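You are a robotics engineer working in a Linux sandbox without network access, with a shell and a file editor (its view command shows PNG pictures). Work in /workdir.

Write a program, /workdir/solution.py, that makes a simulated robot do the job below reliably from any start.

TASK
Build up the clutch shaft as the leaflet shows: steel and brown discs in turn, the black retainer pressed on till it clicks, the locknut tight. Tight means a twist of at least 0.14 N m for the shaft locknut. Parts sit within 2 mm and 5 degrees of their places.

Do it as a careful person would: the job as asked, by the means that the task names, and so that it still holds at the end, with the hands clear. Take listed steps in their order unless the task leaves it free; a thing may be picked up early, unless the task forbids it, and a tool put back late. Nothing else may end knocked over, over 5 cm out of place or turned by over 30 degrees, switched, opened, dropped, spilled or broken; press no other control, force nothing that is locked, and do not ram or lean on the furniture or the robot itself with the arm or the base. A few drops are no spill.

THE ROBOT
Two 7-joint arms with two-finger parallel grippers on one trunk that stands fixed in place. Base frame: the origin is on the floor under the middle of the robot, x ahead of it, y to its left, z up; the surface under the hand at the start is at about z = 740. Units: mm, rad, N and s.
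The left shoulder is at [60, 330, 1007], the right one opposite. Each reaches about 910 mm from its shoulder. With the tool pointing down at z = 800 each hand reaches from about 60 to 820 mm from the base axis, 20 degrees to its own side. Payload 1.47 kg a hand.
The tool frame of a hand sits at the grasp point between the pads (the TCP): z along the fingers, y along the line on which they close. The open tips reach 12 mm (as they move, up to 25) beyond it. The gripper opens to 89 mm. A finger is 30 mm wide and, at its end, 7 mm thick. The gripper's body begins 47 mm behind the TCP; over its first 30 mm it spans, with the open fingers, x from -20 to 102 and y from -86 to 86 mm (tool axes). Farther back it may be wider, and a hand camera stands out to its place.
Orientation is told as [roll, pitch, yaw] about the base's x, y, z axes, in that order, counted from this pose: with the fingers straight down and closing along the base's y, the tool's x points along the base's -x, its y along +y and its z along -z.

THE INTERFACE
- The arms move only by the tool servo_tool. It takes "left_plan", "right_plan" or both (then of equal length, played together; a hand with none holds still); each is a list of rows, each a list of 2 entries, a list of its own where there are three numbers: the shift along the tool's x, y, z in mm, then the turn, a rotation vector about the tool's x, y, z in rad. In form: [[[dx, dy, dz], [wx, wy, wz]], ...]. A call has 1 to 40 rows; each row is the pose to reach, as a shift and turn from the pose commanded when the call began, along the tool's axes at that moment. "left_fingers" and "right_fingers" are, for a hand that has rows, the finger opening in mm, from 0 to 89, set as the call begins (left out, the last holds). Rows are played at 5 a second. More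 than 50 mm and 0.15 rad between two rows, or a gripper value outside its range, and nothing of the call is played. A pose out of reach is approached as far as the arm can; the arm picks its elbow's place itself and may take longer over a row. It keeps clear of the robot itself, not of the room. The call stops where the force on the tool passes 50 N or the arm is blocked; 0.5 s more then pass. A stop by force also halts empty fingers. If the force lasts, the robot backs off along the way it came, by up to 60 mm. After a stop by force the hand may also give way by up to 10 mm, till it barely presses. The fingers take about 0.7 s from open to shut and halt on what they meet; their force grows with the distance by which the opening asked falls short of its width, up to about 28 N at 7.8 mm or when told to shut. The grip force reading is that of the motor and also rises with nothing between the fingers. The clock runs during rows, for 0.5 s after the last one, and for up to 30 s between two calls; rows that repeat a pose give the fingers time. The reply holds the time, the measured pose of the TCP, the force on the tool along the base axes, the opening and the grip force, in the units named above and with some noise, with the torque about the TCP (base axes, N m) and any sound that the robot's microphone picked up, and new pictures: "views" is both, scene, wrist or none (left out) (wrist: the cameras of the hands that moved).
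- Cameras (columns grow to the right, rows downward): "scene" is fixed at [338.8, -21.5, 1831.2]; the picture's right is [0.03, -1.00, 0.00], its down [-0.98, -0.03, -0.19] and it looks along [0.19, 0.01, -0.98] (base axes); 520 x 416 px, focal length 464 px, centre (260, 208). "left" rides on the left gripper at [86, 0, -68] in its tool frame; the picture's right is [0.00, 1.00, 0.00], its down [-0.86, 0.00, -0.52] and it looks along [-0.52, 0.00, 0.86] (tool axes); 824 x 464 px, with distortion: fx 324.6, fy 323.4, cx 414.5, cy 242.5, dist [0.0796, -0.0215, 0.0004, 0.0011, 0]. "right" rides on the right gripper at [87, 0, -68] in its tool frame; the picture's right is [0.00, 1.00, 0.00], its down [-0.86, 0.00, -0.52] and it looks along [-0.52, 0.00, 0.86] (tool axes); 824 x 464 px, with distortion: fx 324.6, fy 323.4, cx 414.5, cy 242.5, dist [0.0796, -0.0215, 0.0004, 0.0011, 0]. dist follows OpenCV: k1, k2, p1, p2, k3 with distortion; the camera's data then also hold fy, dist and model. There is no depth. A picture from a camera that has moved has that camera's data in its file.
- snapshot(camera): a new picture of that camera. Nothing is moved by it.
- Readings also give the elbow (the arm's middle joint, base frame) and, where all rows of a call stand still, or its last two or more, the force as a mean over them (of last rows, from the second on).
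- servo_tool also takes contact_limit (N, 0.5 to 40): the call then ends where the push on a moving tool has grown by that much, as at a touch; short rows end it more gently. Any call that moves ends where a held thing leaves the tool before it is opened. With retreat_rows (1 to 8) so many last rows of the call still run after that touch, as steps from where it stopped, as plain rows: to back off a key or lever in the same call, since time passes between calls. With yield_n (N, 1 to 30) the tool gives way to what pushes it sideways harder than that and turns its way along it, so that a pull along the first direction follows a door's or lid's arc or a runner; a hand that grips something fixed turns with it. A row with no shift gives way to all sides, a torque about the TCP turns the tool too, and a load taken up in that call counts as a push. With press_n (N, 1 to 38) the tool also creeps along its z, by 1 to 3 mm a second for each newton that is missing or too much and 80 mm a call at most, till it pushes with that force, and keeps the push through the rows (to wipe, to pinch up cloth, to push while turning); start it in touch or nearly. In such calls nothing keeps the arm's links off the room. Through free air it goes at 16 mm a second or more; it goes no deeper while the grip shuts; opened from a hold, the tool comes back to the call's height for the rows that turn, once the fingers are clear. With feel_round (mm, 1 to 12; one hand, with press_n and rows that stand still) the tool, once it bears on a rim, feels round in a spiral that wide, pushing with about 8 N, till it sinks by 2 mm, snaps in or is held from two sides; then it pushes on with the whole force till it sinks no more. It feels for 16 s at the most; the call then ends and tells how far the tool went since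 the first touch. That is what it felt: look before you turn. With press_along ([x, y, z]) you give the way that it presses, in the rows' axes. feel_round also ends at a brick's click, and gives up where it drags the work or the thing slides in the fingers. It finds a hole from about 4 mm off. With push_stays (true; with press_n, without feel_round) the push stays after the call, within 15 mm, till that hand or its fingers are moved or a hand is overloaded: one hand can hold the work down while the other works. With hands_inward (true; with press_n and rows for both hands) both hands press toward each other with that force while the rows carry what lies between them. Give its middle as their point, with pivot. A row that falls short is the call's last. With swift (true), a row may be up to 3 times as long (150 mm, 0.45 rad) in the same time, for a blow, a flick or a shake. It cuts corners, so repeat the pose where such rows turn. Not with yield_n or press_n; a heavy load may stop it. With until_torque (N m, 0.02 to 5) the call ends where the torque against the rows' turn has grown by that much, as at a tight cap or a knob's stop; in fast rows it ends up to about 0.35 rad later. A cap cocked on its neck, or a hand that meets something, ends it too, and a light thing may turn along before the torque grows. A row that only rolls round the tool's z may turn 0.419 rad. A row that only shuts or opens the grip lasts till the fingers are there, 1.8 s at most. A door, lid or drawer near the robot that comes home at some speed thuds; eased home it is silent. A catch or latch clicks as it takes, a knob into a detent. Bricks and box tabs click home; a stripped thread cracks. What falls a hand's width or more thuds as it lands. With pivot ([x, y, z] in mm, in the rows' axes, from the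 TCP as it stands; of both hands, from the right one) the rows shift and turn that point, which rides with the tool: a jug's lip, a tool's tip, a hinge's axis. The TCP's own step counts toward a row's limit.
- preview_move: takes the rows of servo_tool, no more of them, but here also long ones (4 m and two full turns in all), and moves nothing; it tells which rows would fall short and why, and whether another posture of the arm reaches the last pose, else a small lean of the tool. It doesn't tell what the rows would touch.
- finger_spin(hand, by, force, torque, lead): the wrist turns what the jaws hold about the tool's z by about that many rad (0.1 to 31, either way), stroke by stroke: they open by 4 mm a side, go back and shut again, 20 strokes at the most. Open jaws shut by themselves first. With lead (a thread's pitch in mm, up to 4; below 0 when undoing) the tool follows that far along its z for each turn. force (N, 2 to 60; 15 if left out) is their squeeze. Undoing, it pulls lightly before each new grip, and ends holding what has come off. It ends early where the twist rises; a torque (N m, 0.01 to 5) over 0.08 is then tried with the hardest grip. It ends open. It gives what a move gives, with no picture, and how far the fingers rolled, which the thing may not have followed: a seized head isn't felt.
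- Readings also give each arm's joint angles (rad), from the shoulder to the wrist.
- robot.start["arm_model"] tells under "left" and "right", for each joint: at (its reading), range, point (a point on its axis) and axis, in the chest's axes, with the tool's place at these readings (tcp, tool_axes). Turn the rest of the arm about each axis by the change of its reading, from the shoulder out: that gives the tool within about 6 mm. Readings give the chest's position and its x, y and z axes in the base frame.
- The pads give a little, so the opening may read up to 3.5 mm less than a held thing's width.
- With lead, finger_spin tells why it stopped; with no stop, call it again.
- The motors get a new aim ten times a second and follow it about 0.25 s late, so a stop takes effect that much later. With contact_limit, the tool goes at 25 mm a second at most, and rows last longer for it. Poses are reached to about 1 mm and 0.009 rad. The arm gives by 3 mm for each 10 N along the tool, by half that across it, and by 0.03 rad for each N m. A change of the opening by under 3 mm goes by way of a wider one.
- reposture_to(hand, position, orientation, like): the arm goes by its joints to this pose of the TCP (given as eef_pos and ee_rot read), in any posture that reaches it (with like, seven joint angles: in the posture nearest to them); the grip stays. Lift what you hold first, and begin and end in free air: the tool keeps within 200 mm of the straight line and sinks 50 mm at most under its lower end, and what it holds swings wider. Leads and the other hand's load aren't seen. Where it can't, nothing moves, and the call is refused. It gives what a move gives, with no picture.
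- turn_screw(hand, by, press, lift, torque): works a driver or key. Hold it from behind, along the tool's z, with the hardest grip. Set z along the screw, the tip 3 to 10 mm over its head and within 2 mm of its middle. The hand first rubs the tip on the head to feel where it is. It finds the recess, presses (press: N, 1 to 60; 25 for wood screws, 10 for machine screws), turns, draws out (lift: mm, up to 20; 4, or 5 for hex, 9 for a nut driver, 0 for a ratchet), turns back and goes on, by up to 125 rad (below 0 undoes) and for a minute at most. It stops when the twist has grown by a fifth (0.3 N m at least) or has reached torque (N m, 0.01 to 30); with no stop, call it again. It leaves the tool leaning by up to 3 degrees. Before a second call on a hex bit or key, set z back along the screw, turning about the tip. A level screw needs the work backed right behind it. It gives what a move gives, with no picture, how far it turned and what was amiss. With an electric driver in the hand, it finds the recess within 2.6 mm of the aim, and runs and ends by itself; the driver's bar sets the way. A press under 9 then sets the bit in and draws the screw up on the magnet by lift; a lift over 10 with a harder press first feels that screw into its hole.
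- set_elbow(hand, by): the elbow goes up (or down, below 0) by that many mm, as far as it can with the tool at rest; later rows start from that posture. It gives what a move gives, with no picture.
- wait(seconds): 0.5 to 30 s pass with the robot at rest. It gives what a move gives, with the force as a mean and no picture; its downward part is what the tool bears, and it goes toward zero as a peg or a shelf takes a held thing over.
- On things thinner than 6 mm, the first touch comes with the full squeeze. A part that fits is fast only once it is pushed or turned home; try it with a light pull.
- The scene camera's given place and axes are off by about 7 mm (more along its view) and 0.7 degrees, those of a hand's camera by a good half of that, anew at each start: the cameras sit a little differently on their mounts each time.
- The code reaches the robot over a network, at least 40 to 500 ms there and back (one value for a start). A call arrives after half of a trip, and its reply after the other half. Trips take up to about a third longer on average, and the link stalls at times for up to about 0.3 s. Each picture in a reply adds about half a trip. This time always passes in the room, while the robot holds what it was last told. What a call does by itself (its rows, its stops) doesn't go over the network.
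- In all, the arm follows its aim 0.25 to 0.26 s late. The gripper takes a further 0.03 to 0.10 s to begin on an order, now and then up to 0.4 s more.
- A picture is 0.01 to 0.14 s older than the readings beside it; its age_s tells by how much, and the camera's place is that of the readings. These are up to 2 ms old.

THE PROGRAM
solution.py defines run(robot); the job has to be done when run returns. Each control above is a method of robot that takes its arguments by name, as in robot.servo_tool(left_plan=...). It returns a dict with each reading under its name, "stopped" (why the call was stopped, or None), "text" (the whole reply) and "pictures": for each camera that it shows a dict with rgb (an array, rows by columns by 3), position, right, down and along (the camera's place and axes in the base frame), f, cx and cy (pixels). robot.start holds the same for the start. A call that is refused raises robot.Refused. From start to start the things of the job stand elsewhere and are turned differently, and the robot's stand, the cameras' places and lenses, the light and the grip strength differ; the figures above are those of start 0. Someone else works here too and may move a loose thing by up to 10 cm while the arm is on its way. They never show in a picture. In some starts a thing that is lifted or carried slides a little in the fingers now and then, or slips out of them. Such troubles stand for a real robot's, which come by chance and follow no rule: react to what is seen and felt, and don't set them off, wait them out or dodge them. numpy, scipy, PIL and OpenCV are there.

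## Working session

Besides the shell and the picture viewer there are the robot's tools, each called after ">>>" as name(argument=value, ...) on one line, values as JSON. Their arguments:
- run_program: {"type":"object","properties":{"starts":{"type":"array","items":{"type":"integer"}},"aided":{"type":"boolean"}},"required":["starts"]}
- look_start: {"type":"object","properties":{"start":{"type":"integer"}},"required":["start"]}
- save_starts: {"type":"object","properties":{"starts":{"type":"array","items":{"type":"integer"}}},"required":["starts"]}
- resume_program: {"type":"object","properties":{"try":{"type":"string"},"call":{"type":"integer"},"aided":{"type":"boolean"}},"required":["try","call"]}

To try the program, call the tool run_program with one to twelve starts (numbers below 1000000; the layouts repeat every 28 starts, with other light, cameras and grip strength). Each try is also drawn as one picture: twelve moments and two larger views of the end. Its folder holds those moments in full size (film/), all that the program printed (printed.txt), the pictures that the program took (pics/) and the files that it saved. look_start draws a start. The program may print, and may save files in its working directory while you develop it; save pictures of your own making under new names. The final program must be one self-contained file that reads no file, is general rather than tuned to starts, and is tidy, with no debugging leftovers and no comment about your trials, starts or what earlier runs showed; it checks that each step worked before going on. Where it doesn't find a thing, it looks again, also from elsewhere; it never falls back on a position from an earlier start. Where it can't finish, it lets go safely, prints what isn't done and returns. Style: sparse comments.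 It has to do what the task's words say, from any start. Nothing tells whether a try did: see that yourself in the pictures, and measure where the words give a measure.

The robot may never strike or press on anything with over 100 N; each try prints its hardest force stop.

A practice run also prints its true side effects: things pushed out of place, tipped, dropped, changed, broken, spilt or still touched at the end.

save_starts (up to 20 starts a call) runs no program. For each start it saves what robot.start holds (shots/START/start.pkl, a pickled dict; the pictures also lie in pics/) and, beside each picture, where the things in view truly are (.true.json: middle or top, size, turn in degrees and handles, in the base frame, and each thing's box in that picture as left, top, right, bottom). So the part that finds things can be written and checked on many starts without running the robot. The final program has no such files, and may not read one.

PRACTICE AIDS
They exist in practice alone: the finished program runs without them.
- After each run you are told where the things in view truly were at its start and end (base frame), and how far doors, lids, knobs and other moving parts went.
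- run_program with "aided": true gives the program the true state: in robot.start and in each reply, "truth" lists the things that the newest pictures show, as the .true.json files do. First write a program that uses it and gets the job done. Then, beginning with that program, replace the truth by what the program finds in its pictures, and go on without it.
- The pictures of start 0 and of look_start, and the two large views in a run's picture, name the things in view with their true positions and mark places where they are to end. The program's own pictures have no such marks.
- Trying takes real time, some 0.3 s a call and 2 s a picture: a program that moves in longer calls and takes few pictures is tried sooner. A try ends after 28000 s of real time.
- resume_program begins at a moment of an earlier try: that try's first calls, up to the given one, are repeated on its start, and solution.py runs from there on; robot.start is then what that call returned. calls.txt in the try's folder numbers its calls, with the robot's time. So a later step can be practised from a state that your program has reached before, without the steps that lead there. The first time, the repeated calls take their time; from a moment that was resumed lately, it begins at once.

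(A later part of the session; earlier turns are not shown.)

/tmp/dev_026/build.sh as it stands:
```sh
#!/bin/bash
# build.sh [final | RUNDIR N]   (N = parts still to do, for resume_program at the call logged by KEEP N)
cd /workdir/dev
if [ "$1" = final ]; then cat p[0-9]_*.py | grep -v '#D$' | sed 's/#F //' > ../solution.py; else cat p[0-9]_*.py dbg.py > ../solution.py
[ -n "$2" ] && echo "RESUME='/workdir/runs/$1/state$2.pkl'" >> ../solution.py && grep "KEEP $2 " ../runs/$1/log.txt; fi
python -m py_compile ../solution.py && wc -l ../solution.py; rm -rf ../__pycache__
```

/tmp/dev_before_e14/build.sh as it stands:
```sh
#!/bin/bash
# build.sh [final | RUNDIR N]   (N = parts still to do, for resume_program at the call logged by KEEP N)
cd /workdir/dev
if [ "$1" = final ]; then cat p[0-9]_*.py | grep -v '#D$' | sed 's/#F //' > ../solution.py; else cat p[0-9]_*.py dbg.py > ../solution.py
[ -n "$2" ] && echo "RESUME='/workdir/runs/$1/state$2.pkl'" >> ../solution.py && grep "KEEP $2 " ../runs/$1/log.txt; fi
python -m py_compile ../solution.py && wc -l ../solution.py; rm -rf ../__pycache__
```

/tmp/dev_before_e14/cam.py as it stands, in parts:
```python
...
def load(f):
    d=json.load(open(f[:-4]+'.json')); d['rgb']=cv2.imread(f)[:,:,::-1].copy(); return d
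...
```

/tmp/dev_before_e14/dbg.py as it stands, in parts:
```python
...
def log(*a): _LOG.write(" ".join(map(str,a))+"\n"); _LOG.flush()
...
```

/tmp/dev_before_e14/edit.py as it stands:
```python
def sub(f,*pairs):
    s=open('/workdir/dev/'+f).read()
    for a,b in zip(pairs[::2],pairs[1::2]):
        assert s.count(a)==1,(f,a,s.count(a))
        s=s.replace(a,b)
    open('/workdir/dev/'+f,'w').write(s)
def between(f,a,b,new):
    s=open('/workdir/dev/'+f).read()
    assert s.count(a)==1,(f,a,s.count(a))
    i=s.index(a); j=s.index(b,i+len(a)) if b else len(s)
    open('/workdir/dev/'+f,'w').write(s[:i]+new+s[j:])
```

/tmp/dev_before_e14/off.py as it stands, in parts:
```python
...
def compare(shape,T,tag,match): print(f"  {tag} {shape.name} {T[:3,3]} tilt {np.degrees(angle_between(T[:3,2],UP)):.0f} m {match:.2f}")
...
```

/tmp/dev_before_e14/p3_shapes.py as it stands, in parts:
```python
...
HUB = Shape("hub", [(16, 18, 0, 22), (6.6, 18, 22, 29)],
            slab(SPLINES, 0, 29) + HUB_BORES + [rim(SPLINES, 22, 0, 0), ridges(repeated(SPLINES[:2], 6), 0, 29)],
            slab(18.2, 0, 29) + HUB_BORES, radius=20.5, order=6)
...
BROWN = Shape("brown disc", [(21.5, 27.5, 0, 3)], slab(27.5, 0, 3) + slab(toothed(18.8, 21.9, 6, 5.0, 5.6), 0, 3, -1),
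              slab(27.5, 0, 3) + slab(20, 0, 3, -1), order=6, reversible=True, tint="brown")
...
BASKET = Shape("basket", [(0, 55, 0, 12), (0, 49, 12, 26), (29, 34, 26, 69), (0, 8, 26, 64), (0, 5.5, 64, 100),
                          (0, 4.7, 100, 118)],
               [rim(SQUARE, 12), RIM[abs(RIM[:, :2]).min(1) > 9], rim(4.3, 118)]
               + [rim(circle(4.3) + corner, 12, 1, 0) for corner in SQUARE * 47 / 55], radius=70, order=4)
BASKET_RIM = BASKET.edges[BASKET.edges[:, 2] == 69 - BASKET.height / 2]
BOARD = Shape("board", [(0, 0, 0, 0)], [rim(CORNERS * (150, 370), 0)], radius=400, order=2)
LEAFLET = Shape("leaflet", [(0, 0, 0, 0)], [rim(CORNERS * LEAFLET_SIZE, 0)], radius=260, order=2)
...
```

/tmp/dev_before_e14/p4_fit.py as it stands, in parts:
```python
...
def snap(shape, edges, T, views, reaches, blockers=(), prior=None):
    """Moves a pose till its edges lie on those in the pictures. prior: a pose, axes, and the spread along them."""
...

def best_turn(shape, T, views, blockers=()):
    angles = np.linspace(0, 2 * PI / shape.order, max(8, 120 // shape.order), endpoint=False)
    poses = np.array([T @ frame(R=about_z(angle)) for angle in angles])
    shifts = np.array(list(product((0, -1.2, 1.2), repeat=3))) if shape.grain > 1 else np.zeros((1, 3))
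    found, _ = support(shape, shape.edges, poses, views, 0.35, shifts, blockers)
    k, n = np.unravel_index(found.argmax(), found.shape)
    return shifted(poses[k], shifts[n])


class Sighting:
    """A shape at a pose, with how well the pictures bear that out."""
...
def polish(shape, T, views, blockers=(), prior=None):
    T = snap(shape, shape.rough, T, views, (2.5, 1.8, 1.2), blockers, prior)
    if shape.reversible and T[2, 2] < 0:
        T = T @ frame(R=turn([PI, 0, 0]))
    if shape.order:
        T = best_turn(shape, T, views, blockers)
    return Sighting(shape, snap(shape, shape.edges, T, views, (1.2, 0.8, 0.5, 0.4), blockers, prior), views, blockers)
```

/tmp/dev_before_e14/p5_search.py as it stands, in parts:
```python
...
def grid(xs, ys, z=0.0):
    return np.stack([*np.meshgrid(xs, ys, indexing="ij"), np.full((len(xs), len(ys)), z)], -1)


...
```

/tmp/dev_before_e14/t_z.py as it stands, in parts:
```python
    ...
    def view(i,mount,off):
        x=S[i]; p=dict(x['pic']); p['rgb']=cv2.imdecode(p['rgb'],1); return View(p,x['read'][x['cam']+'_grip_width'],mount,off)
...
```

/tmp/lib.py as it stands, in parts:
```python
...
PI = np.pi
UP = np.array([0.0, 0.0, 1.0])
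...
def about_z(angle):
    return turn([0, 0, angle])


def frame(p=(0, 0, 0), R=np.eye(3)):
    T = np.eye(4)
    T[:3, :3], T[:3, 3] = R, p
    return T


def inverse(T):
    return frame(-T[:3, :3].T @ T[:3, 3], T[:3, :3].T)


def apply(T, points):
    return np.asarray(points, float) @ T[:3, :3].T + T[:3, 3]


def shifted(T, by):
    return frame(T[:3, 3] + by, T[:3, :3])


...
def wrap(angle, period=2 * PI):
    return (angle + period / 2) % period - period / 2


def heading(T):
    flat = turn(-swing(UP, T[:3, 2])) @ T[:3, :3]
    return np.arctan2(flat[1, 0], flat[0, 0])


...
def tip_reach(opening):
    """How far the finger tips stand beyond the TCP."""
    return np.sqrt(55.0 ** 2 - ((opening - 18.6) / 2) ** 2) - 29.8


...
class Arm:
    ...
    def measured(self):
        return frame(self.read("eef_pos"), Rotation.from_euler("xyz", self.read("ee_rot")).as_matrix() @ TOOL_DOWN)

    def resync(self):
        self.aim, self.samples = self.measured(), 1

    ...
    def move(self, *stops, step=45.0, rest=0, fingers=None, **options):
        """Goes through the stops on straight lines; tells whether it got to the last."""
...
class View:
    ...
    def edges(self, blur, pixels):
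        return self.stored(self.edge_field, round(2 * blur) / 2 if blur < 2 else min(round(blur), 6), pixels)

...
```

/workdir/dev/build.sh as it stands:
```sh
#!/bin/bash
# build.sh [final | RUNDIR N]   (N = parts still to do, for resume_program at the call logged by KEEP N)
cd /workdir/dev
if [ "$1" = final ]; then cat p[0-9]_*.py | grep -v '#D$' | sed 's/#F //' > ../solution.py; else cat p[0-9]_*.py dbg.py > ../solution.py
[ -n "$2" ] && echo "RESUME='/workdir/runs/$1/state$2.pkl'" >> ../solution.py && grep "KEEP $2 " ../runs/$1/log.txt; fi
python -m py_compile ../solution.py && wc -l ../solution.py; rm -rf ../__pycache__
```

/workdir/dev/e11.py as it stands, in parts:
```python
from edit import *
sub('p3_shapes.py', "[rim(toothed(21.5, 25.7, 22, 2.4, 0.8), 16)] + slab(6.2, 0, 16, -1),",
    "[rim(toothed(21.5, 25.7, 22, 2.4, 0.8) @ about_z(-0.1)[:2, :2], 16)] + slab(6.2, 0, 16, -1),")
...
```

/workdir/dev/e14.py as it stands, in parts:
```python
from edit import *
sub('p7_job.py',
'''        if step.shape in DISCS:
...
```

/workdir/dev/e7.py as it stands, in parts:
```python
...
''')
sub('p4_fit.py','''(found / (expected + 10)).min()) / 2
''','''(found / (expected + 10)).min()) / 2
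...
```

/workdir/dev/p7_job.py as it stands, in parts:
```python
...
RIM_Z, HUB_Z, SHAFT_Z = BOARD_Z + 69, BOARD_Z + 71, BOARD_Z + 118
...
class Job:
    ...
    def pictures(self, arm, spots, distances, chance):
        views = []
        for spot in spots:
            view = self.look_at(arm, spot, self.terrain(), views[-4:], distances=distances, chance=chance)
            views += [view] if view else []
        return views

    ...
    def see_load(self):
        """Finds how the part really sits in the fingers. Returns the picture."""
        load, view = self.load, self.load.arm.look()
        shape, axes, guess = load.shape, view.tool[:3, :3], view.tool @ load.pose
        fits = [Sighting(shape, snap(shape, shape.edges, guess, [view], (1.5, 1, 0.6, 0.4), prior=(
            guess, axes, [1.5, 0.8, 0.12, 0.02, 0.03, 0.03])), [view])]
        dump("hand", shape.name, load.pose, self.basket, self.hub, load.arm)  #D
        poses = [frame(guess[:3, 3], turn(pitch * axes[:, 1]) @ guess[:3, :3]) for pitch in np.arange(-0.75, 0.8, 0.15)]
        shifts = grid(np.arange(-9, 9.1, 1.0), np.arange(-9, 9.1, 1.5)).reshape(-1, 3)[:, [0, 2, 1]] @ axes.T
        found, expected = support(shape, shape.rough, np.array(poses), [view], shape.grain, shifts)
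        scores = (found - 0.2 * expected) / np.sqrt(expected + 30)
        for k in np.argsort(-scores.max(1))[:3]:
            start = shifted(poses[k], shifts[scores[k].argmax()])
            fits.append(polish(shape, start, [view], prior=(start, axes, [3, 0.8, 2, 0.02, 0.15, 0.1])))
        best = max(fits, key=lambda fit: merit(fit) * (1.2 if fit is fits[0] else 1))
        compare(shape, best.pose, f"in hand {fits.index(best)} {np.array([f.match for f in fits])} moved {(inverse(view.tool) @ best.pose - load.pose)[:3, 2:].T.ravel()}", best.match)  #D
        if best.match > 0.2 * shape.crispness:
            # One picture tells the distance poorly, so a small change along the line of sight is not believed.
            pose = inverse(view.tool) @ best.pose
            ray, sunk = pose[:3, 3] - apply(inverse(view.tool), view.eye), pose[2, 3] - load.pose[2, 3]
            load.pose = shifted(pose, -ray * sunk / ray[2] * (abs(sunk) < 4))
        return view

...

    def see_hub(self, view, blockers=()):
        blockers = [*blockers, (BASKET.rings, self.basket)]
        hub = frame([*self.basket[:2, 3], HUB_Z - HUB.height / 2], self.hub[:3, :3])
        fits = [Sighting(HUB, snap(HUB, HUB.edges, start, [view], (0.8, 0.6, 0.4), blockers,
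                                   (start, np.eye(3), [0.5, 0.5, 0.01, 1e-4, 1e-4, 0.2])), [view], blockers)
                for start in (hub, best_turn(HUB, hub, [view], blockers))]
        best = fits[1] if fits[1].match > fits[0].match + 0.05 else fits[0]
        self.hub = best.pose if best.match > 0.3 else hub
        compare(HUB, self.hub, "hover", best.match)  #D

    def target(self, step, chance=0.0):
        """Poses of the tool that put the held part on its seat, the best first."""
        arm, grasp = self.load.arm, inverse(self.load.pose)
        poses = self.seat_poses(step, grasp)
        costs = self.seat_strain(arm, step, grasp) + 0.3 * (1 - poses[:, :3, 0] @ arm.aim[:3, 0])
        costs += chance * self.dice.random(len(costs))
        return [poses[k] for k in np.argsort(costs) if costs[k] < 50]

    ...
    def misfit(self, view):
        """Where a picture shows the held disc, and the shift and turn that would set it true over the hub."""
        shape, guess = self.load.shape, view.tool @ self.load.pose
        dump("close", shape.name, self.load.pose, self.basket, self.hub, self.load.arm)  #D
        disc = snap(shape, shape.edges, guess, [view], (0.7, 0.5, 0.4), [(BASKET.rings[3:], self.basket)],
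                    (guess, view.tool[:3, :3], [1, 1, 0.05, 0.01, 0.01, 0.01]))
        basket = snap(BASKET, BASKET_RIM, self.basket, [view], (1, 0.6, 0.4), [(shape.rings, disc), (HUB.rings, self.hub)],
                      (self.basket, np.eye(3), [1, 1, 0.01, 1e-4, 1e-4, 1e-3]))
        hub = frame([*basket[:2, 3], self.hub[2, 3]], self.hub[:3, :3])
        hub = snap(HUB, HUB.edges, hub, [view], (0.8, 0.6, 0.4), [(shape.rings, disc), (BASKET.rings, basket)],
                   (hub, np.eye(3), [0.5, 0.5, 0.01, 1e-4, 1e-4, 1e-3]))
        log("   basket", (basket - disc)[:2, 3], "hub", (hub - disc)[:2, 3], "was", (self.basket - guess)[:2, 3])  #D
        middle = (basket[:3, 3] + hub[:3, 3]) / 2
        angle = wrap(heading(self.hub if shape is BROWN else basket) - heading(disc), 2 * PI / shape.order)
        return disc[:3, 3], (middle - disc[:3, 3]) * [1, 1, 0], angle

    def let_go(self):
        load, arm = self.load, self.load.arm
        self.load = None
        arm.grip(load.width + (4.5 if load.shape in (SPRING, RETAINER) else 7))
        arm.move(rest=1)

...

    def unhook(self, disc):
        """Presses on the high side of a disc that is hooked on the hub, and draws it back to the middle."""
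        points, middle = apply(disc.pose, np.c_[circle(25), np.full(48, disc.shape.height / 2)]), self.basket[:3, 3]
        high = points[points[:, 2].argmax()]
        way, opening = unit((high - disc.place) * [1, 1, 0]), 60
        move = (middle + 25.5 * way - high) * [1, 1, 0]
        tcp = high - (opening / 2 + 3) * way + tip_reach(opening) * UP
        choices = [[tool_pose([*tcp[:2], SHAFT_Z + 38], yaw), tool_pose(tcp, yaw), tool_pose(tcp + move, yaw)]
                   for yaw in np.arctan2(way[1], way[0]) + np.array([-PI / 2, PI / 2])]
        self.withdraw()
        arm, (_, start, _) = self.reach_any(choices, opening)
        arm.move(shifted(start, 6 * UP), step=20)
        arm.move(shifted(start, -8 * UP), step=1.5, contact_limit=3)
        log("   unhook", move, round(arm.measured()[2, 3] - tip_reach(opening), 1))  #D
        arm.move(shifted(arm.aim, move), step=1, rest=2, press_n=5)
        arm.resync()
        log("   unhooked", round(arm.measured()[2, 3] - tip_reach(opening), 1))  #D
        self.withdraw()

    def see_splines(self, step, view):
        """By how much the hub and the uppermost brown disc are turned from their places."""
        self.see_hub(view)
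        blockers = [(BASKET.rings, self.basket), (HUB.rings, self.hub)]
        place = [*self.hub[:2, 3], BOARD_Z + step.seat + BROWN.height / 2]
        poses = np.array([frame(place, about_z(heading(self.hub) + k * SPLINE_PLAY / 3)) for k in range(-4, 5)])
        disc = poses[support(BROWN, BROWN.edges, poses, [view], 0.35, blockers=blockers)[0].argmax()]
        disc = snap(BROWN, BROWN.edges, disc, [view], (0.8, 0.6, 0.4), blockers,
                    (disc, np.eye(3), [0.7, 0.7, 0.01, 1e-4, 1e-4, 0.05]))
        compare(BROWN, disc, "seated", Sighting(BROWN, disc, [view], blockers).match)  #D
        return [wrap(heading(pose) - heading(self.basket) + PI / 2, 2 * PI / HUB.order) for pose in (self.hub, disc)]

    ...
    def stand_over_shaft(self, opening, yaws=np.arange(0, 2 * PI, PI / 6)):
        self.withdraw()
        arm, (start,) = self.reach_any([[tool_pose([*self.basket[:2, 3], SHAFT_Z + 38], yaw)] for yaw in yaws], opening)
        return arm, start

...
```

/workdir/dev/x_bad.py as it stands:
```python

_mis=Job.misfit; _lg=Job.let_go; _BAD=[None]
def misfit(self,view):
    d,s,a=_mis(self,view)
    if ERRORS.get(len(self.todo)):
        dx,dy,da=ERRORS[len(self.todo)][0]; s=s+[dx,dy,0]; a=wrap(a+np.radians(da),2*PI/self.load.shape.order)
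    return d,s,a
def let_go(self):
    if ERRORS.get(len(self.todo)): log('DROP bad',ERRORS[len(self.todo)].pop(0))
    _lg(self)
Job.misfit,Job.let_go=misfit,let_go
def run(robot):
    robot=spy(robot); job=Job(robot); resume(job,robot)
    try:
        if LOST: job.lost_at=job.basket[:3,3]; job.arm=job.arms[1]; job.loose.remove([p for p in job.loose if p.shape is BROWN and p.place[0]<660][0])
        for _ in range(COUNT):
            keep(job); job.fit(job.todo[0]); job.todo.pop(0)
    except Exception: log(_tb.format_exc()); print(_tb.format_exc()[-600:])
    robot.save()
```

```bash
cd /workdir/dev; cat edit.py; cp -r /workdir/dev /tmp/dev_before_e15; cat > e15.py <<'E'
from edit import *
sub('p4_fit.py','''def best_turn(shape, T, views, blockers=()):
    angles = np.linspace(0, 2 * PI / shape.order, max(8, 120 // shape.order), endpoint=False)
    poses = np.array([T @ frame(R=about_z(angle)) for angle in angles])
    shifts = np.array(list(product((0, -1.2, 1.2), repeat=3))) if shape.grain > 1 else np.zeros((1, 3))
''','''def best_turn(shape, T, views, blockers, shifts):
    angles = np.linspace(0, 2 * PI / shape.order, max(8, 120 // shape.order), endpoint=False)
    poses = np.array([T @ frame(R=about_z(angle)) for angle in angles])
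''','''        T = best_turn(shape, T, views, blockers)
''','''        steps = (0, -1.2, 1.2) if shape.grain > 1 else (0,)
        T = best_turn(shape, T, views, blockers, np.array(list(product(steps, repeat=3))))
''')
sub('p3_shapes.py','''BASKET_RIM = BASKET.edges[BASKET.edges[:, 2] == 69 - BASKET.height / 2]
''','')
between('p7_job.py','    def see_hub(','    def target(','''    def see_hub(self, view, blockers=()):
        blockers, steps = [*blockers, (BASKET.rings, self.basket)], np.arange(-3, 3.1, 0.6)
        hub = frame([*self.basket[:2, 3], HUB_Z - HUB.height / 2])
        hub = best_turn(HUB, hub, [view], blockers, grid(steps, steps).reshape(-1, 3))
        self.hub = snap(HUB, HUB.edges, hub, [view], (0.8, 0.6, 0.4), blockers,
                        (hub, np.eye(3), [0.5, 0.5, 0.01, 1e-4, 1e-4, 0.2]))
        compare(HUB, self.hub, "hover", Sighting(HUB, self.hub, [view], blockers).match)  #D

''')
between('p7_job.py','        basket = snap(BASKET, BASKET_RIM','    def let_go(','''        hub = snap(HUB, HUB.edges, self.hub, [view], (0.8, 0.6, 0.4), [(shape.rings, disc), (BASKET.rings, self.basket)],
                   (self.hub, np.eye(3), [0.5, 0.5, 0.01, 1e-4, 1e-4, 1e-3]))
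        log("   hub", (hub - disc)[:2, 3], "was", (self.hub - guess)[:2, 3], "basket", (self.basket - guess)[:2, 3])  #D
        angle = wrap(heading(self.hub if shape is BROWN else self.basket) - heading(disc), 2 * PI / shape.order)
        return disc[:3, 3], (hub - disc)[:3, 3] * [1, 1, 0], angle

''')
between('p7_job.py','    def unhook(','    def see_splines(','''    def unhook(self, disc):
        """Presses a disc that is hooked on the hub flat, and moves it about till it drops."""
        slope, opening = np.arctan2(disc.pose[1, 2], disc.pose[0, 2]), 32
        hub_top = HUB_Z + tip_reach(opening)
        for yaw in (slope + PI / 2, slope):
            arm, start = self.stand_over_shaft(opening, (yaw, yaw + PI))
            arm.move(shifted(start, (hub_top + 20 - start[2, 3]) * UP), step=20)
            arm.move(shifted(arm.aim, -23 * UP), step=2, contact_limit=4)
            log("   unhook", round(arm.measured()[2, 3] - tip_reach(32), 1))  #D
            if arm.measured()[2, 3] > hub_top + 1.5:
                arm.move(rest=3, press_n=6, feel_round=5)
                arm.resync()
                log("   unhooked", round(arm.measured()[2, 3] - tip_reach(32), 1))  #D
            arm.move(shifted(arm.aim, 15 * UP), start, step=15)

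''')
between('p7_job.py','            # One picture tells the distance poorly','        return view','''            # One picture tells the distance poorly. It is believed only as far as the part may have slid straight out.
            pose = inverse(view.tool) @ best.pose
            ray, (aside, _, sunk) = pose[:3, 3] - apply(inverse(view.tool), view.eye), (pose - load.pose)[:3, 3]
            slid = np.clip(sunk, 0, max(0, sunk - aside * ray[2] / ray[0]))
            load.pose = shifted(pose, ray / ray[2] * (slid - sunk))
''')
E
python e15.py; grep -n "best_turn" p*.py; sed -n '/def see_load/,/def set_down/p' p7_job.py | tail -12; cat p5_search.py
```

```text
def sub(f,*pairs):
    s=open('/workdir/dev/'+f).read()
    for a,b in zip(pairs[::2],pairs[1::2]):
        assert s.count(a)==1,(f,a,s.count(a))
        s=s.replace(a,b)
    open('/workdir/dev/'+f,'w').write(s)
def between(f,a,b,new):
    s=open('/workdir/dev/'+f).read()
    assert s.count(a)==1,(f,a,s.count(a))
    i=s.index(a); j=s.index(b,i+len(a)) if b else len(s)
    open('/workdir/dev/'+f,'w').write(s[:i]+new+s[j:])
p4_fit.py:115:def best_turn(shape, T, views, blockers, shifts):
p4_fit.py:151:        T = best_turn(shape, T, views, blockers, np.array(list(product(steps, repeat=3))))
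p7_job.py:464:        hub = best_turn(HUB, hub, [view], blockers, grid(steps, steps).reshape(-1, 3))
            fits.append(polish(shape, start, [view], prior=(start, axes, [3, 0.8, 2, 0.02, 0.15, 0.1])))
        best = max(fits, key=lambda fit: merit(fit) * (1.2 if fit is fits[0] else 1))
        compare(shape, best.pose, f"in hand {fits.index(best)} {np.array([f.match for f in fits])} moved {(inverse(view.tool) @ best.pose - load.pose)[:3, 2:].T.ravel()}", best.match)  #D
        if best.match > 0.2 * shape.crispness:
            # One picture tells the distance poorly. It is believed only as far as the part may have slid straight out.
            pose = inverse(view.tool) @ best.pose
            ray, (aside, _, sunk) = pose[:3, 3] - apply(inverse(view.tool), view.eye), (pose - load.pose)[:3, 3]
            slid = np.clip(sunk, 0, max(0, sunk - aside * ray[2] / ray[0]))
            load.pose = shifted(pose, ray / ray[2] * (slid - sunk))
        return view

    def set_down(self):


# ---------------------------------------------------------------- finding things

# Colours as the logarithms of red and of blue over green, against the grey of the table.
TINTS = {"grey": (0.02, -0.05), "black": (0.0, 0.0), "wood": (0.19, -0.28), "green": (-0.38, -0.35),
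         "brown": (0.37, -0.46), "brass": (0.2, -0.54), "blue": (-0.42, 0.48)}


def table_colour(views):
    colours = np.concatenate([view.colours(6 * np.argwhere(view.clear.T[::6, ::6])) + view.grey for view in views])
    grey = np.array([0.0, 0.0, -0.03])
    for within in (0.16, 0.1):
        grey = np.median(colours[np.linalg.norm(colours[:, 1:] - grey[1:], axis=1) < within], axis=0)
    return grey


def colour_fits(shape, T, views, blockers=()):
    samples, points, normals = [], apply(T, shape.skin), shape.normals @ T[:3, :3].T
    for view in views:
        pixels, rays = view.project(points), unit(view.eye - points)
        facing = (rays * normals).sum(1)
        # Bright steel shows its own colour only where it does not mirror the board.
        seen = (facing > 0.2) & (view.sample(view.clear, pixels) > 0) & (
            (2 * facing * normals[:, 2] - rays[:, 2] > 0.1) | (shape.tint != "grey"))
        for rings, place in [(shape.rings, T), *blockers]:
            seen &= ~hidden(apply(inverse(place), points), apply(inverse(place), view.eye), rings)
        samples.append(view.colours(pixels)[seen])
    samples = np.concatenate(samples)
    if len(samples) < 4:
        return False
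    names = np.array(list(TINTS))
    nearest = names[np.linalg.norm(samples[:, None, 1:] - list(TINTS.values()), axis=2).argmin(1)]
    light = np.median(samples[:, 0])
    if shape.tint == "black":
        return np.isin(nearest, ("grey", "black")).mean() > 0.5 and light < -0.3
    if shape.tint == "grey":
        return np.isin(nearest, ("grey", "black")).mean() > 0.5 and light > (-0.5 if shape is STEEL else -0.9)
    return (nearest == shape.tint).mean() > 0.3


def grid(xs, ys, z=0.0):
    return np.stack([*np.meshgrid(xs, ys, indexing="ij"), np.full((len(xs), len(ys)), z)], -1)


def roundness(views, points, inner, outer):
    """For a grid of points: how well the edges between two distances from each run all the way round it."""
    pitch = points[1, 0, 0] - points[0, 0, 0]
    steps = np.arange(-int(outer / pitch), int(outer / pitch) + 1) * pitch
    x, y = np.meshgrid(steps, steps, indexing="ij")
    radius, angle = np.hypot(x, y), np.arctan2(y, x)
    band = ((radius >= inner) & (radius <= outer)) / np.maximum(radius, 1)
    band /= band.sum()
    total, weights = 0, 0.05
    for view in views:
        pixels = view.project(points)
        field = view.edges(0.8, pixels)
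        normal = np.sqrt(field[..., 0] + 1j * field[..., 1])
        slope = [normal.real * step[..., 0] + normal.imag * step[..., 1] for step in np.gradient(pixels, axis=(0, 1))]
        level = (abs(normal) ** 2 * np.exp(2j * np.arctan2(slope[1], slope[0]))).astype(np.complex64)
        seen = cv2.filter2D(view.sample(view.clear, pixels).astype(np.float32), -1, band)
        weight = seen ** 4 * (300 / np.linalg.norm(points - view.eye, axis=2)) ** 3
        total, weights = total + level * weight, weights + weight
    level = (total / weights).astype(np.complex64)
    sectors = []
    for k in range(6):
        kernel = 6 * band * (abs(wrap(angle - k * PI / 3)) < PI / 6)
        sectors.append(cv2.filter2D(level.real.copy(), -1, kernel * np.cos(2 * angle))
                       + cv2.filter2D(level.imag.copy(), -1, kernel * np.sin(2 * angle)))
    return cv2.GaussianBlur(np.sort(sectors, axis=0)[:4].mean(0), (0, 0), 1)


def round_spots(views, points, inner, outer, count, free=True):
    score = np.max([roundness(views, points + lift * UP, inner, outer) for lift in (-8, 6)], axis=0)
    window = np.ones((2 * int(0.6 * outer / (points[1, 0, 0] - points[0, 0, 0])) + 1,) * 2)
    peaks = (score >= cv2.dilate(score, window)) & (score > 0) & free
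    return points[peaks][np.argsort(-score[peaks])][:count]


def views_of(place, radius, views, count=4):
    """The views that show a place best."""
    ring = place + np.c_[circle(radius, 12), np.zeros(12)]
    worth = [view.sample(view.clear, view.project(ring)).mean() ** 2 * (view.eye[2] - place[2]) ** 0.5
             / np.linalg.norm(view.eye - place) ** 1.5 for view in views]
    return [views[k] for k in np.argsort(worth)[::-1][:count] if worth[k] > 0.35 * max(worth)]


def attitudes(most):
    """Ways to lie, about 15 degrees apart, tilted by at most so many degrees."""
    turns = []
    for tilt in np.radians(np.arange(0, most + 1, 15)):
        count = max(1, int(round(22 * np.sin(tilt))))
        turns += [about_z(2 * PI * k / count) @ turn([tilt, 0, 0]) for k in range(count)]
    return turns


def merit(sighting):
    return (sighting.match / sighting.shape.crispness - 0.15) * np.sqrt(sighting.length)


def best_of(shape, poses, views, shifts, tries, blockers=(), prior=None):
    """Tries all poses with all shifts roughly, and the most promising ones closely."""
    poses = np.array(poses)
    found, expected = support(shape, shape.rough, poses, views, shape.grain, shifts, blockers)
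    scores = (found - 0.2 * expected) / np.sqrt(expected + 30)
    starts = []
    for k in np.argsort(-scores.max(1)):
        T = shifted(poses[k], shifts[scores[k].argmax()])
        if all(distance(T, other) > 5 or angle_between(T[:3, 2], other[:3, 2]) > 0.4 for other in starts):
            starts.append(T)
        if len(starts) == tries:
            break
    sightings = [polish(shape, T, views, blockers, prior) for T in starts if colour_fits(shape, T, views, blockers)]
    return max((s for s in sightings if colour_fits(shape, s.pose, views, blockers)), key=merit, default=None)


def search_at(shape, place, views, levels, within=12, most=180, tries=3, blockers=()):
    """The best fit of a shape that rests near a place on one of the levels."""
    turns = attitudes(min(most, 90 if shape.reversible else 180))
    poses = [frame([*place[:2], level + shape.depth(R)], R) for R in turns for level in levels]
    steps = np.arange(-within, within + 0.1, 2.0)
    shifts = grid(steps, steps).reshape(-1, 3)
    return best_of(shape, poses, views, shifts[np.linalg.norm(shifts, axis=1) <= within + 1], tries, blockers)


def find_basket(views):
    area = grid(np.arange(330, 860, 4.0), np.arange(-480, 480, 4.0), BOARD_Z + 25)
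    steps = np.arange(-18, 19, 3.0)
    shifts, sightings = grid(steps, steps).reshape(-1, 3), []
    for spot in round_spots(views, area, 25, 60, 14):
        near = views_of(spot, 70, views, 5)
        poses = np.array([frame([*spot[:2], BOARD_Z + BASKET.height / 2], about_z(angle))
                          for angle in np.radians(np.arange(-45, 45, 5))])
        found, _ = support(BASKET, BASKET.rough, poses, near, 1.4, shifts)
        k, n = np.unravel_index(found.argmax(), found.shape)
        T = snap(BASKET, BASKET.edges, shifted(poses[k], shifts[n]), near, (3, 2, 1.2, 0.8, 0.5))
        sightings.append(Sighting(BASKET, T, near))
    return max(sightings, key=lambda s: s.match, default=None)


def find_board(basket, views):
    """The basket sits in cleats towards the near edge of the board."""
    T = frame([*apply(basket, [70, 0, 0])[:2], BOARD_Z], about_z(heading(basket)))
    return snap(BOARD, BOARD.edges, T, views, (4, 2, 1), prior=(T, np.eye(3), [2, 2, 0.01, 1e-4, 1e-4, 0.02]))


def under_leaflet(leaflet, points):
    if leaflet is None:
        return np.zeros(points.shape[:-1], bool)
    local = apply(inverse(leaflet), points)
    return (abs(local[..., 0]) < LEAFLET_SIZE[0]) & (local[..., 2] < 0)


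def overlap(a, b):
    """Whether two sightings rule each other out. One part may well lie on another."""
    gap = np.linalg.norm(a.place - b.place)
    if gap < 4 or a.shape is b.shape or b.shape is BASKET:
        return gap < 0.75 * max(a.shape.radius, b.shape.radius) + 3
    for one, other in ((a, b), (b, a)):
        points = apply(inverse(other.pose) @ one.pose, one.shape.skin)
        radius, z = np.linalg.norm(points[:, :2], axis=1), points[:, 2]
        inner, outer, low, high = other.shape.rings.T[..., None]
        if ((radius > inner) & (radius < outer) & (z > low + 1) & (z < high - 1)).any(0).mean() > 0.08:
            return True
    return gap < 0.4 * max(a.shape.radius, b.shape.radius) and a.match < b.match


def find_parts(wanted, views, area, known, leaflet, levels=LEVELS, blockers=()):
    """Looks all over an area for the wanted shapes; what is known already is left out."""
    found, wanted = [], list(wanted)
    free = ~under_leaflet(leaflet, area)
    spots = {large: round_spots(views, area, *((15, 32) if large else (5, 18)), 40, free) for large in (False, True)}
    for most, enough in ((0, 0.52), (60, 0.48), (180, 0.22)):
        sightings = []
        for shape in dict.fromkeys(wanted):
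            for spot in spots[shape.radius > 20]:
                if any(np.linalg.norm((spot - s.place)[:2]) < 0.8 * s.shape.radius + 4
                       for s in found + [s for s in known if s.shape in (shape, BASKET)]):
                    continue
                near = views_of(spot, shape.radius, views)
                if near and tint_near(shape, spot, near[0]):
                    sightings.append(search_at(shape, spot, near, levels[:2] if most else levels, 12, most,
                                               1 + most // 60, blockers))
        sightings = [s for s in sightings if s and s.match > enough * s.shape.crispness and rests(s, levels)]
        for sighting in sorted(sightings, key=merit, reverse=True):
            if sighting.shape in wanted and not any(overlap(sighting, other) for other in known + found):
                wanted.remove(sighting.shape)
                found.append(sighting)
    return found


def settled(sighting, views, blockers=()):
    """The fit again, now knowing that the part lies on the table, the board or a peg."""
    shape, T = sighting.shape, sighting.pose
    for _ in range(2):
        flat = np.sin(angle_between(T[:3, 2], UP)) < 0.12
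        R = turn(swing(T[:3, 2], UP * np.sign(T[2, 2]))) @ T[:3, :3] if flat else T[:3, :3]
        lowest = T[2, 3] - shape.depth(R)
        level = min(LEVELS if flat and shape in PEGGED else LEVELS[:2], key=lambda z: abs(z - lowest))
        if abs(level - lowest) > 4:
            return sighting
        guess = shifted(frame(T[:3, 3], R), (level - lowest) * UP)
        spread = [5, 5, 0.05, 0.004, 0.004, 0.3] if flat else [5, 5, 0.2, 0.2, 0.2, 0.3]
        T = snap(shape, shape.edges, T, views, (1.2, 0.8, 0.5, 0.4), blockers, (guess, np.eye(3), spread))
    better = Sighting(shape, T, views, blockers)
    return better if better.match > 0.85 * sighting.match else sighting


def rests(sighting, levels):
    return min(levels) - 5 < sighting.lowest < max(levels) + 6


def tint_near(shape, place, view):
    steps = np.linspace(-1, 1, 25) * (shape.radius + 6)
    colours = view.colours(view.project(place + grid(steps, steps)))
    if shape.tint == "black":
        return (colours[..., 0] < -0.3).mean() > 0.05
    return (np.linalg.norm(colours[..., 1:] - TINTS[shape.tint], axis=-1) < 0.15).mean() > 0.01
```

```bash
cd /workdir/dev; ./build.sh 033_start60 10; cat x_bad.py >> ../solution.py; echo "LOST=0; COUNT=4; ERRORS={10:[(1.6,0,0)],9:[(0,3.5,0)],8:[(0,0,14)],7:[(0,0,8)]}" >> ../solution.py
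```

```text
KEEP 10 call 228
2085 ../solution.py
```

>>> resume_program(try="033_start60", call=228, aided=true)

```text
start 60: the program ran to its end; ended at 906 s after 342 calls; force stops 0; side effects: none; picture: runs/036_start60/film.png
truly, at the start (base frame, mm): clutch piston middle [455.0, -228.0, 758.0], turned 180.0 degrees; green return spring middle [481.0, 72.0, 759.0], turned -43.0 degrees; splined hub middle [822.0, -376.0, 754.0], turned 69.0 degrees; lugged steel disc middle [710.0, -15.0, 762.0], turned -90.0 degrees; brown sintered disc middle [710.0, -225.0, 762.0], turned -90.0 degrees; lugged steel disc middle [640.0, 85.0, 762.0], turned -90.0 degrees; brown sintered disc middle [640.0, -325.0, 762.0], turned -90.0 degrees; lugged steel disc middle [710.0, 185.0, 762.0], turned -90.0 degrees; brown sintered disc middle [710.0, -425.0, 762.0], turned -90.0 degrees; thick backing disc middle [733.0, 85.0, 765.0], turned -90.0 degrees; brass thrust washer middle [530.0, -245.0, 762.0], turned -90.0 degrees; clutch pinion middle [733.0, -325.0, 760.0], turned -90.0 degrees; blue sealed bearing middle [611.0, -223.0, 757.0], turned 35.0 degrees; black spring retainer middle [556.0, 209.0, 756.0], turned 154.0 degrees; shaft locknut middle [613.0, -454.0, 759.0], turned 102.0 degrees; clutch basket middle [555.0, -120.0, 811.0], turned -90.0 degrees
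truly, at the end (base frame, mm): clutch piston middle [556.0, -120.0, 793.0], turned -112.0 degrees; splined hub middle [555.0, -120.0, 812.0], turned 30.0 degrees; lugged steel disc middle [555.0, -120.0, 806.0], turned -90.0 degrees; brown sintered disc middle [710.0, -225.0, 762.0], turned -90.0 degrees; lugged steel disc middle [556.0, -119.0, 794.0], turned -90.0 degrees; brown sintered disc middle [556.0, -119.0, 797.0], turned -90.0 degrees; lugged steel disc middle [555.0, -120.0, 800.0], turned -90.0 degrees; brown sintered disc middle [555.0, -120.0, 803.0], turned -90.0 degrees; thick backing disc middle [733.0, 85.0, 765.0], turned -90.0 degrees; brass thrust washer middle [530.0, -245.0, 762.0], turned -90.0 degrees; blue sealed bearing middle [611.0, -223.0, 757.0], turned 35.0 degrees; clutch basket middle [555.0, -120.0, 811.0], turned -90.0 degrees; clutch kit board middle [625.0, -120.0, 751.0], turned -90.0 degrees; clutch leaflet middle [887.0, -108.0, 873.0], turned -89.0 degrees
Trying again: the steel disc is not on its seat.
```

```bash
cd /workdir; grep -vE "^      #" runs/036_start60/log.txt | cut -c1-170 | grep -vE "plan|close|before|in hand|hover basket"
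```

```text
KEEP 10 call 0
STEP brown disc 0
  hover hub [ 555.07 -120.36  808.5 ] tilt 0 yaw 30 m 0.60 | err [-0.93 -0.36 -0.5 ] true tilt 0 dyaw -0.2
   hub [-1.56 -1.05] was [-1.09 -0.61] basket [0.14 0.11]
   misfit [ 0.04 -1.05] -0.1
   hub [-1.6   0.39] was [-1.    0.84] basket [0.23 1.56]
   misfit [0.   0.39] -0.1
   foot 823.6 w 51.3 tips 820.9
DROP bad (1.6, 0, 0)
   rim 820.8
   heights [1.49 0.99]
   heights [1.19 0.79]
  hover hub [ 556.09 -120.61  808.5 ] tilt 0 yaw 31 m 0.57 | err [ 0.09 -0.61 -0.5 ] true tilt 0 dyaw 0.6
  seated brown disc [ 555.72 -120.32  797.3 ] tilt 0 yaw 29 m 0.40 | err [ 0.72 -0.32  0.3 ] true tilt 0 dyaw -0.7
   askew [-0.78  0.59 -0.98]
KEEP 9 call 80
STEP steel disc 0
  hover hub [ 556.18 -119.83  808.5 ] tilt 0 yaw 29 m 0.47 | err [ 0.18  0.17 -0.5 ] true tilt 0 dyaw -0.8
   hub [ 0.6  -0.94] was [ 0.7  -1.29] basket [ 0.12 -0.37]
   misfit [0.6  2.56] 0.2
   hub [-0.29 -3.56] was [ 0.01 -4.04] basket [-0.57 -3.11]
   misfit [-0.29 -0.06] -0.2
   foot 822.2 w 68.0 tips 820.4
DROP bad (0, 3.5, 0)
   rim 820.9
   heights [-0.22 -0.32]
KEEP 8 call 134
STEP brown disc 0
  hover hub [ 554.79 -120.3   808.5 ] tilt 0 yaw 30 m 0.56 | err [-1.21 -0.3  -0.5 ] true tilt 0 dyaw 0.1
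   hub [-1.63 -0.67] was [-0.74 -0.53] basket [ 0.85 -0.07]
   misfit [-1.63 -0.67] 13.7
   hub [-0.01 -0.77] was [ 0.44 -0.23] basket [2.03 0.23]
   misfit [-0.01 -0.77] 0.2
   hub [0.08 0.84] was [0.52 1.17] basket [2.11 1.63]
   misfit [0.08 0.84] 0.1
   hub [-0.52 -0.67] was [ 0.04 -0.22] basket [1.63 0.23]
   misfit [-0.52 -0.67] -0.0
   foot 823.0 w 55.3 tips 821.2
DROP bad (0, 0, 14)
   rim 821.1
   heights [-0.1  -0.19]
  hover hub [ 555.48 -120.6   808.5 ] tilt 0 yaw 29 m 0.57 | err [-0.52 -0.6  -0.5 ] true tilt 0 dyaw -0.9
  seated brown disc [ 555.77 -120.21  802.9 ] tilt 0 yaw 25 m 0.51 | err [-0.23 -1.21 -0.1 ] true tilt 0 dyaw 1.1
   askew [-4.92 -0.91  6.64]
  hover hub [ 555.18 -120.03  808.5 ] tilt 0 yaw 34 m 0.56 | err [ 0.18 -0.03 -0.5 ] true tilt 0 dyaw -0.7
  seated brown disc [ 555.34 -120.02  802.9 ] tilt 0 yaw 29 m 0.54 | err [ 0.34 -0.02 -0.1 ] true tilt 0 dyaw 0.6
   askew [-1.38  4.33 -5.02]
  hover hub [ 555.42 -120.44  808.5 ] tilt 0 yaw 29 m 0.58 | err [ 0.42 -0.44 -0.5 ] true tilt 0 dyaw -0.7
  seated brown disc [ 555.56 -120.45  802.9 ] tilt 0 yaw 28 m 0.54 | err [ 0.56 -0.45 -0.1 ] true tilt 0 dyaw 0.5
   askew [-1.51 -0.68 -0.07]
KEEP 7 call 226
STEP steel disc 0
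  hover hub [ 554.67 -120.5   808.5 ] tilt 0 yaw 30 m 0.36 | err [-0.33 -0.5  -0.5 ] true tilt 0 dyaw -0.2
   hub [-1.95 -0.2 ] was [-1.42 -0.25] basket [0.2  0.26]
   misfit [-1.95 -0.2 ] 7.7
   hub [ 0.42 -0.16] was [ 1.24 -0.27] basket [2.87 0.24]
   misfit [ 0.42 -0.16] 0.0
   hub [ 0.38 -0.11] was [ 1.17 -0.2 ] basket [2.79 0.3 ]
   misfit [ 0.38 -0.11] 0.1
   foot 821.6 w 68.1 tips 818.6
DROP bad (0, 0, 8)
   rim 823.8
   heights [15.71  0.01]
MISHAP the steel disc is not on its seat
STEP steel disc 1
  shaft steel disc [ 556.05 -120.2   806.99] tilt 1 yaw -2 m 0.61 | err [ 0.05 -1.2   0.99] true tilt 0 dyaw -0.8
  found steel disc [ 557.27 -117.08  799.98] tilt 33 yaw -3 m 0.30 | err [ 2.27  2.92 -0.02] true tilt 0 dyaw -2.8
   rim 820.8
   heights [-0.04 -0.15]
```

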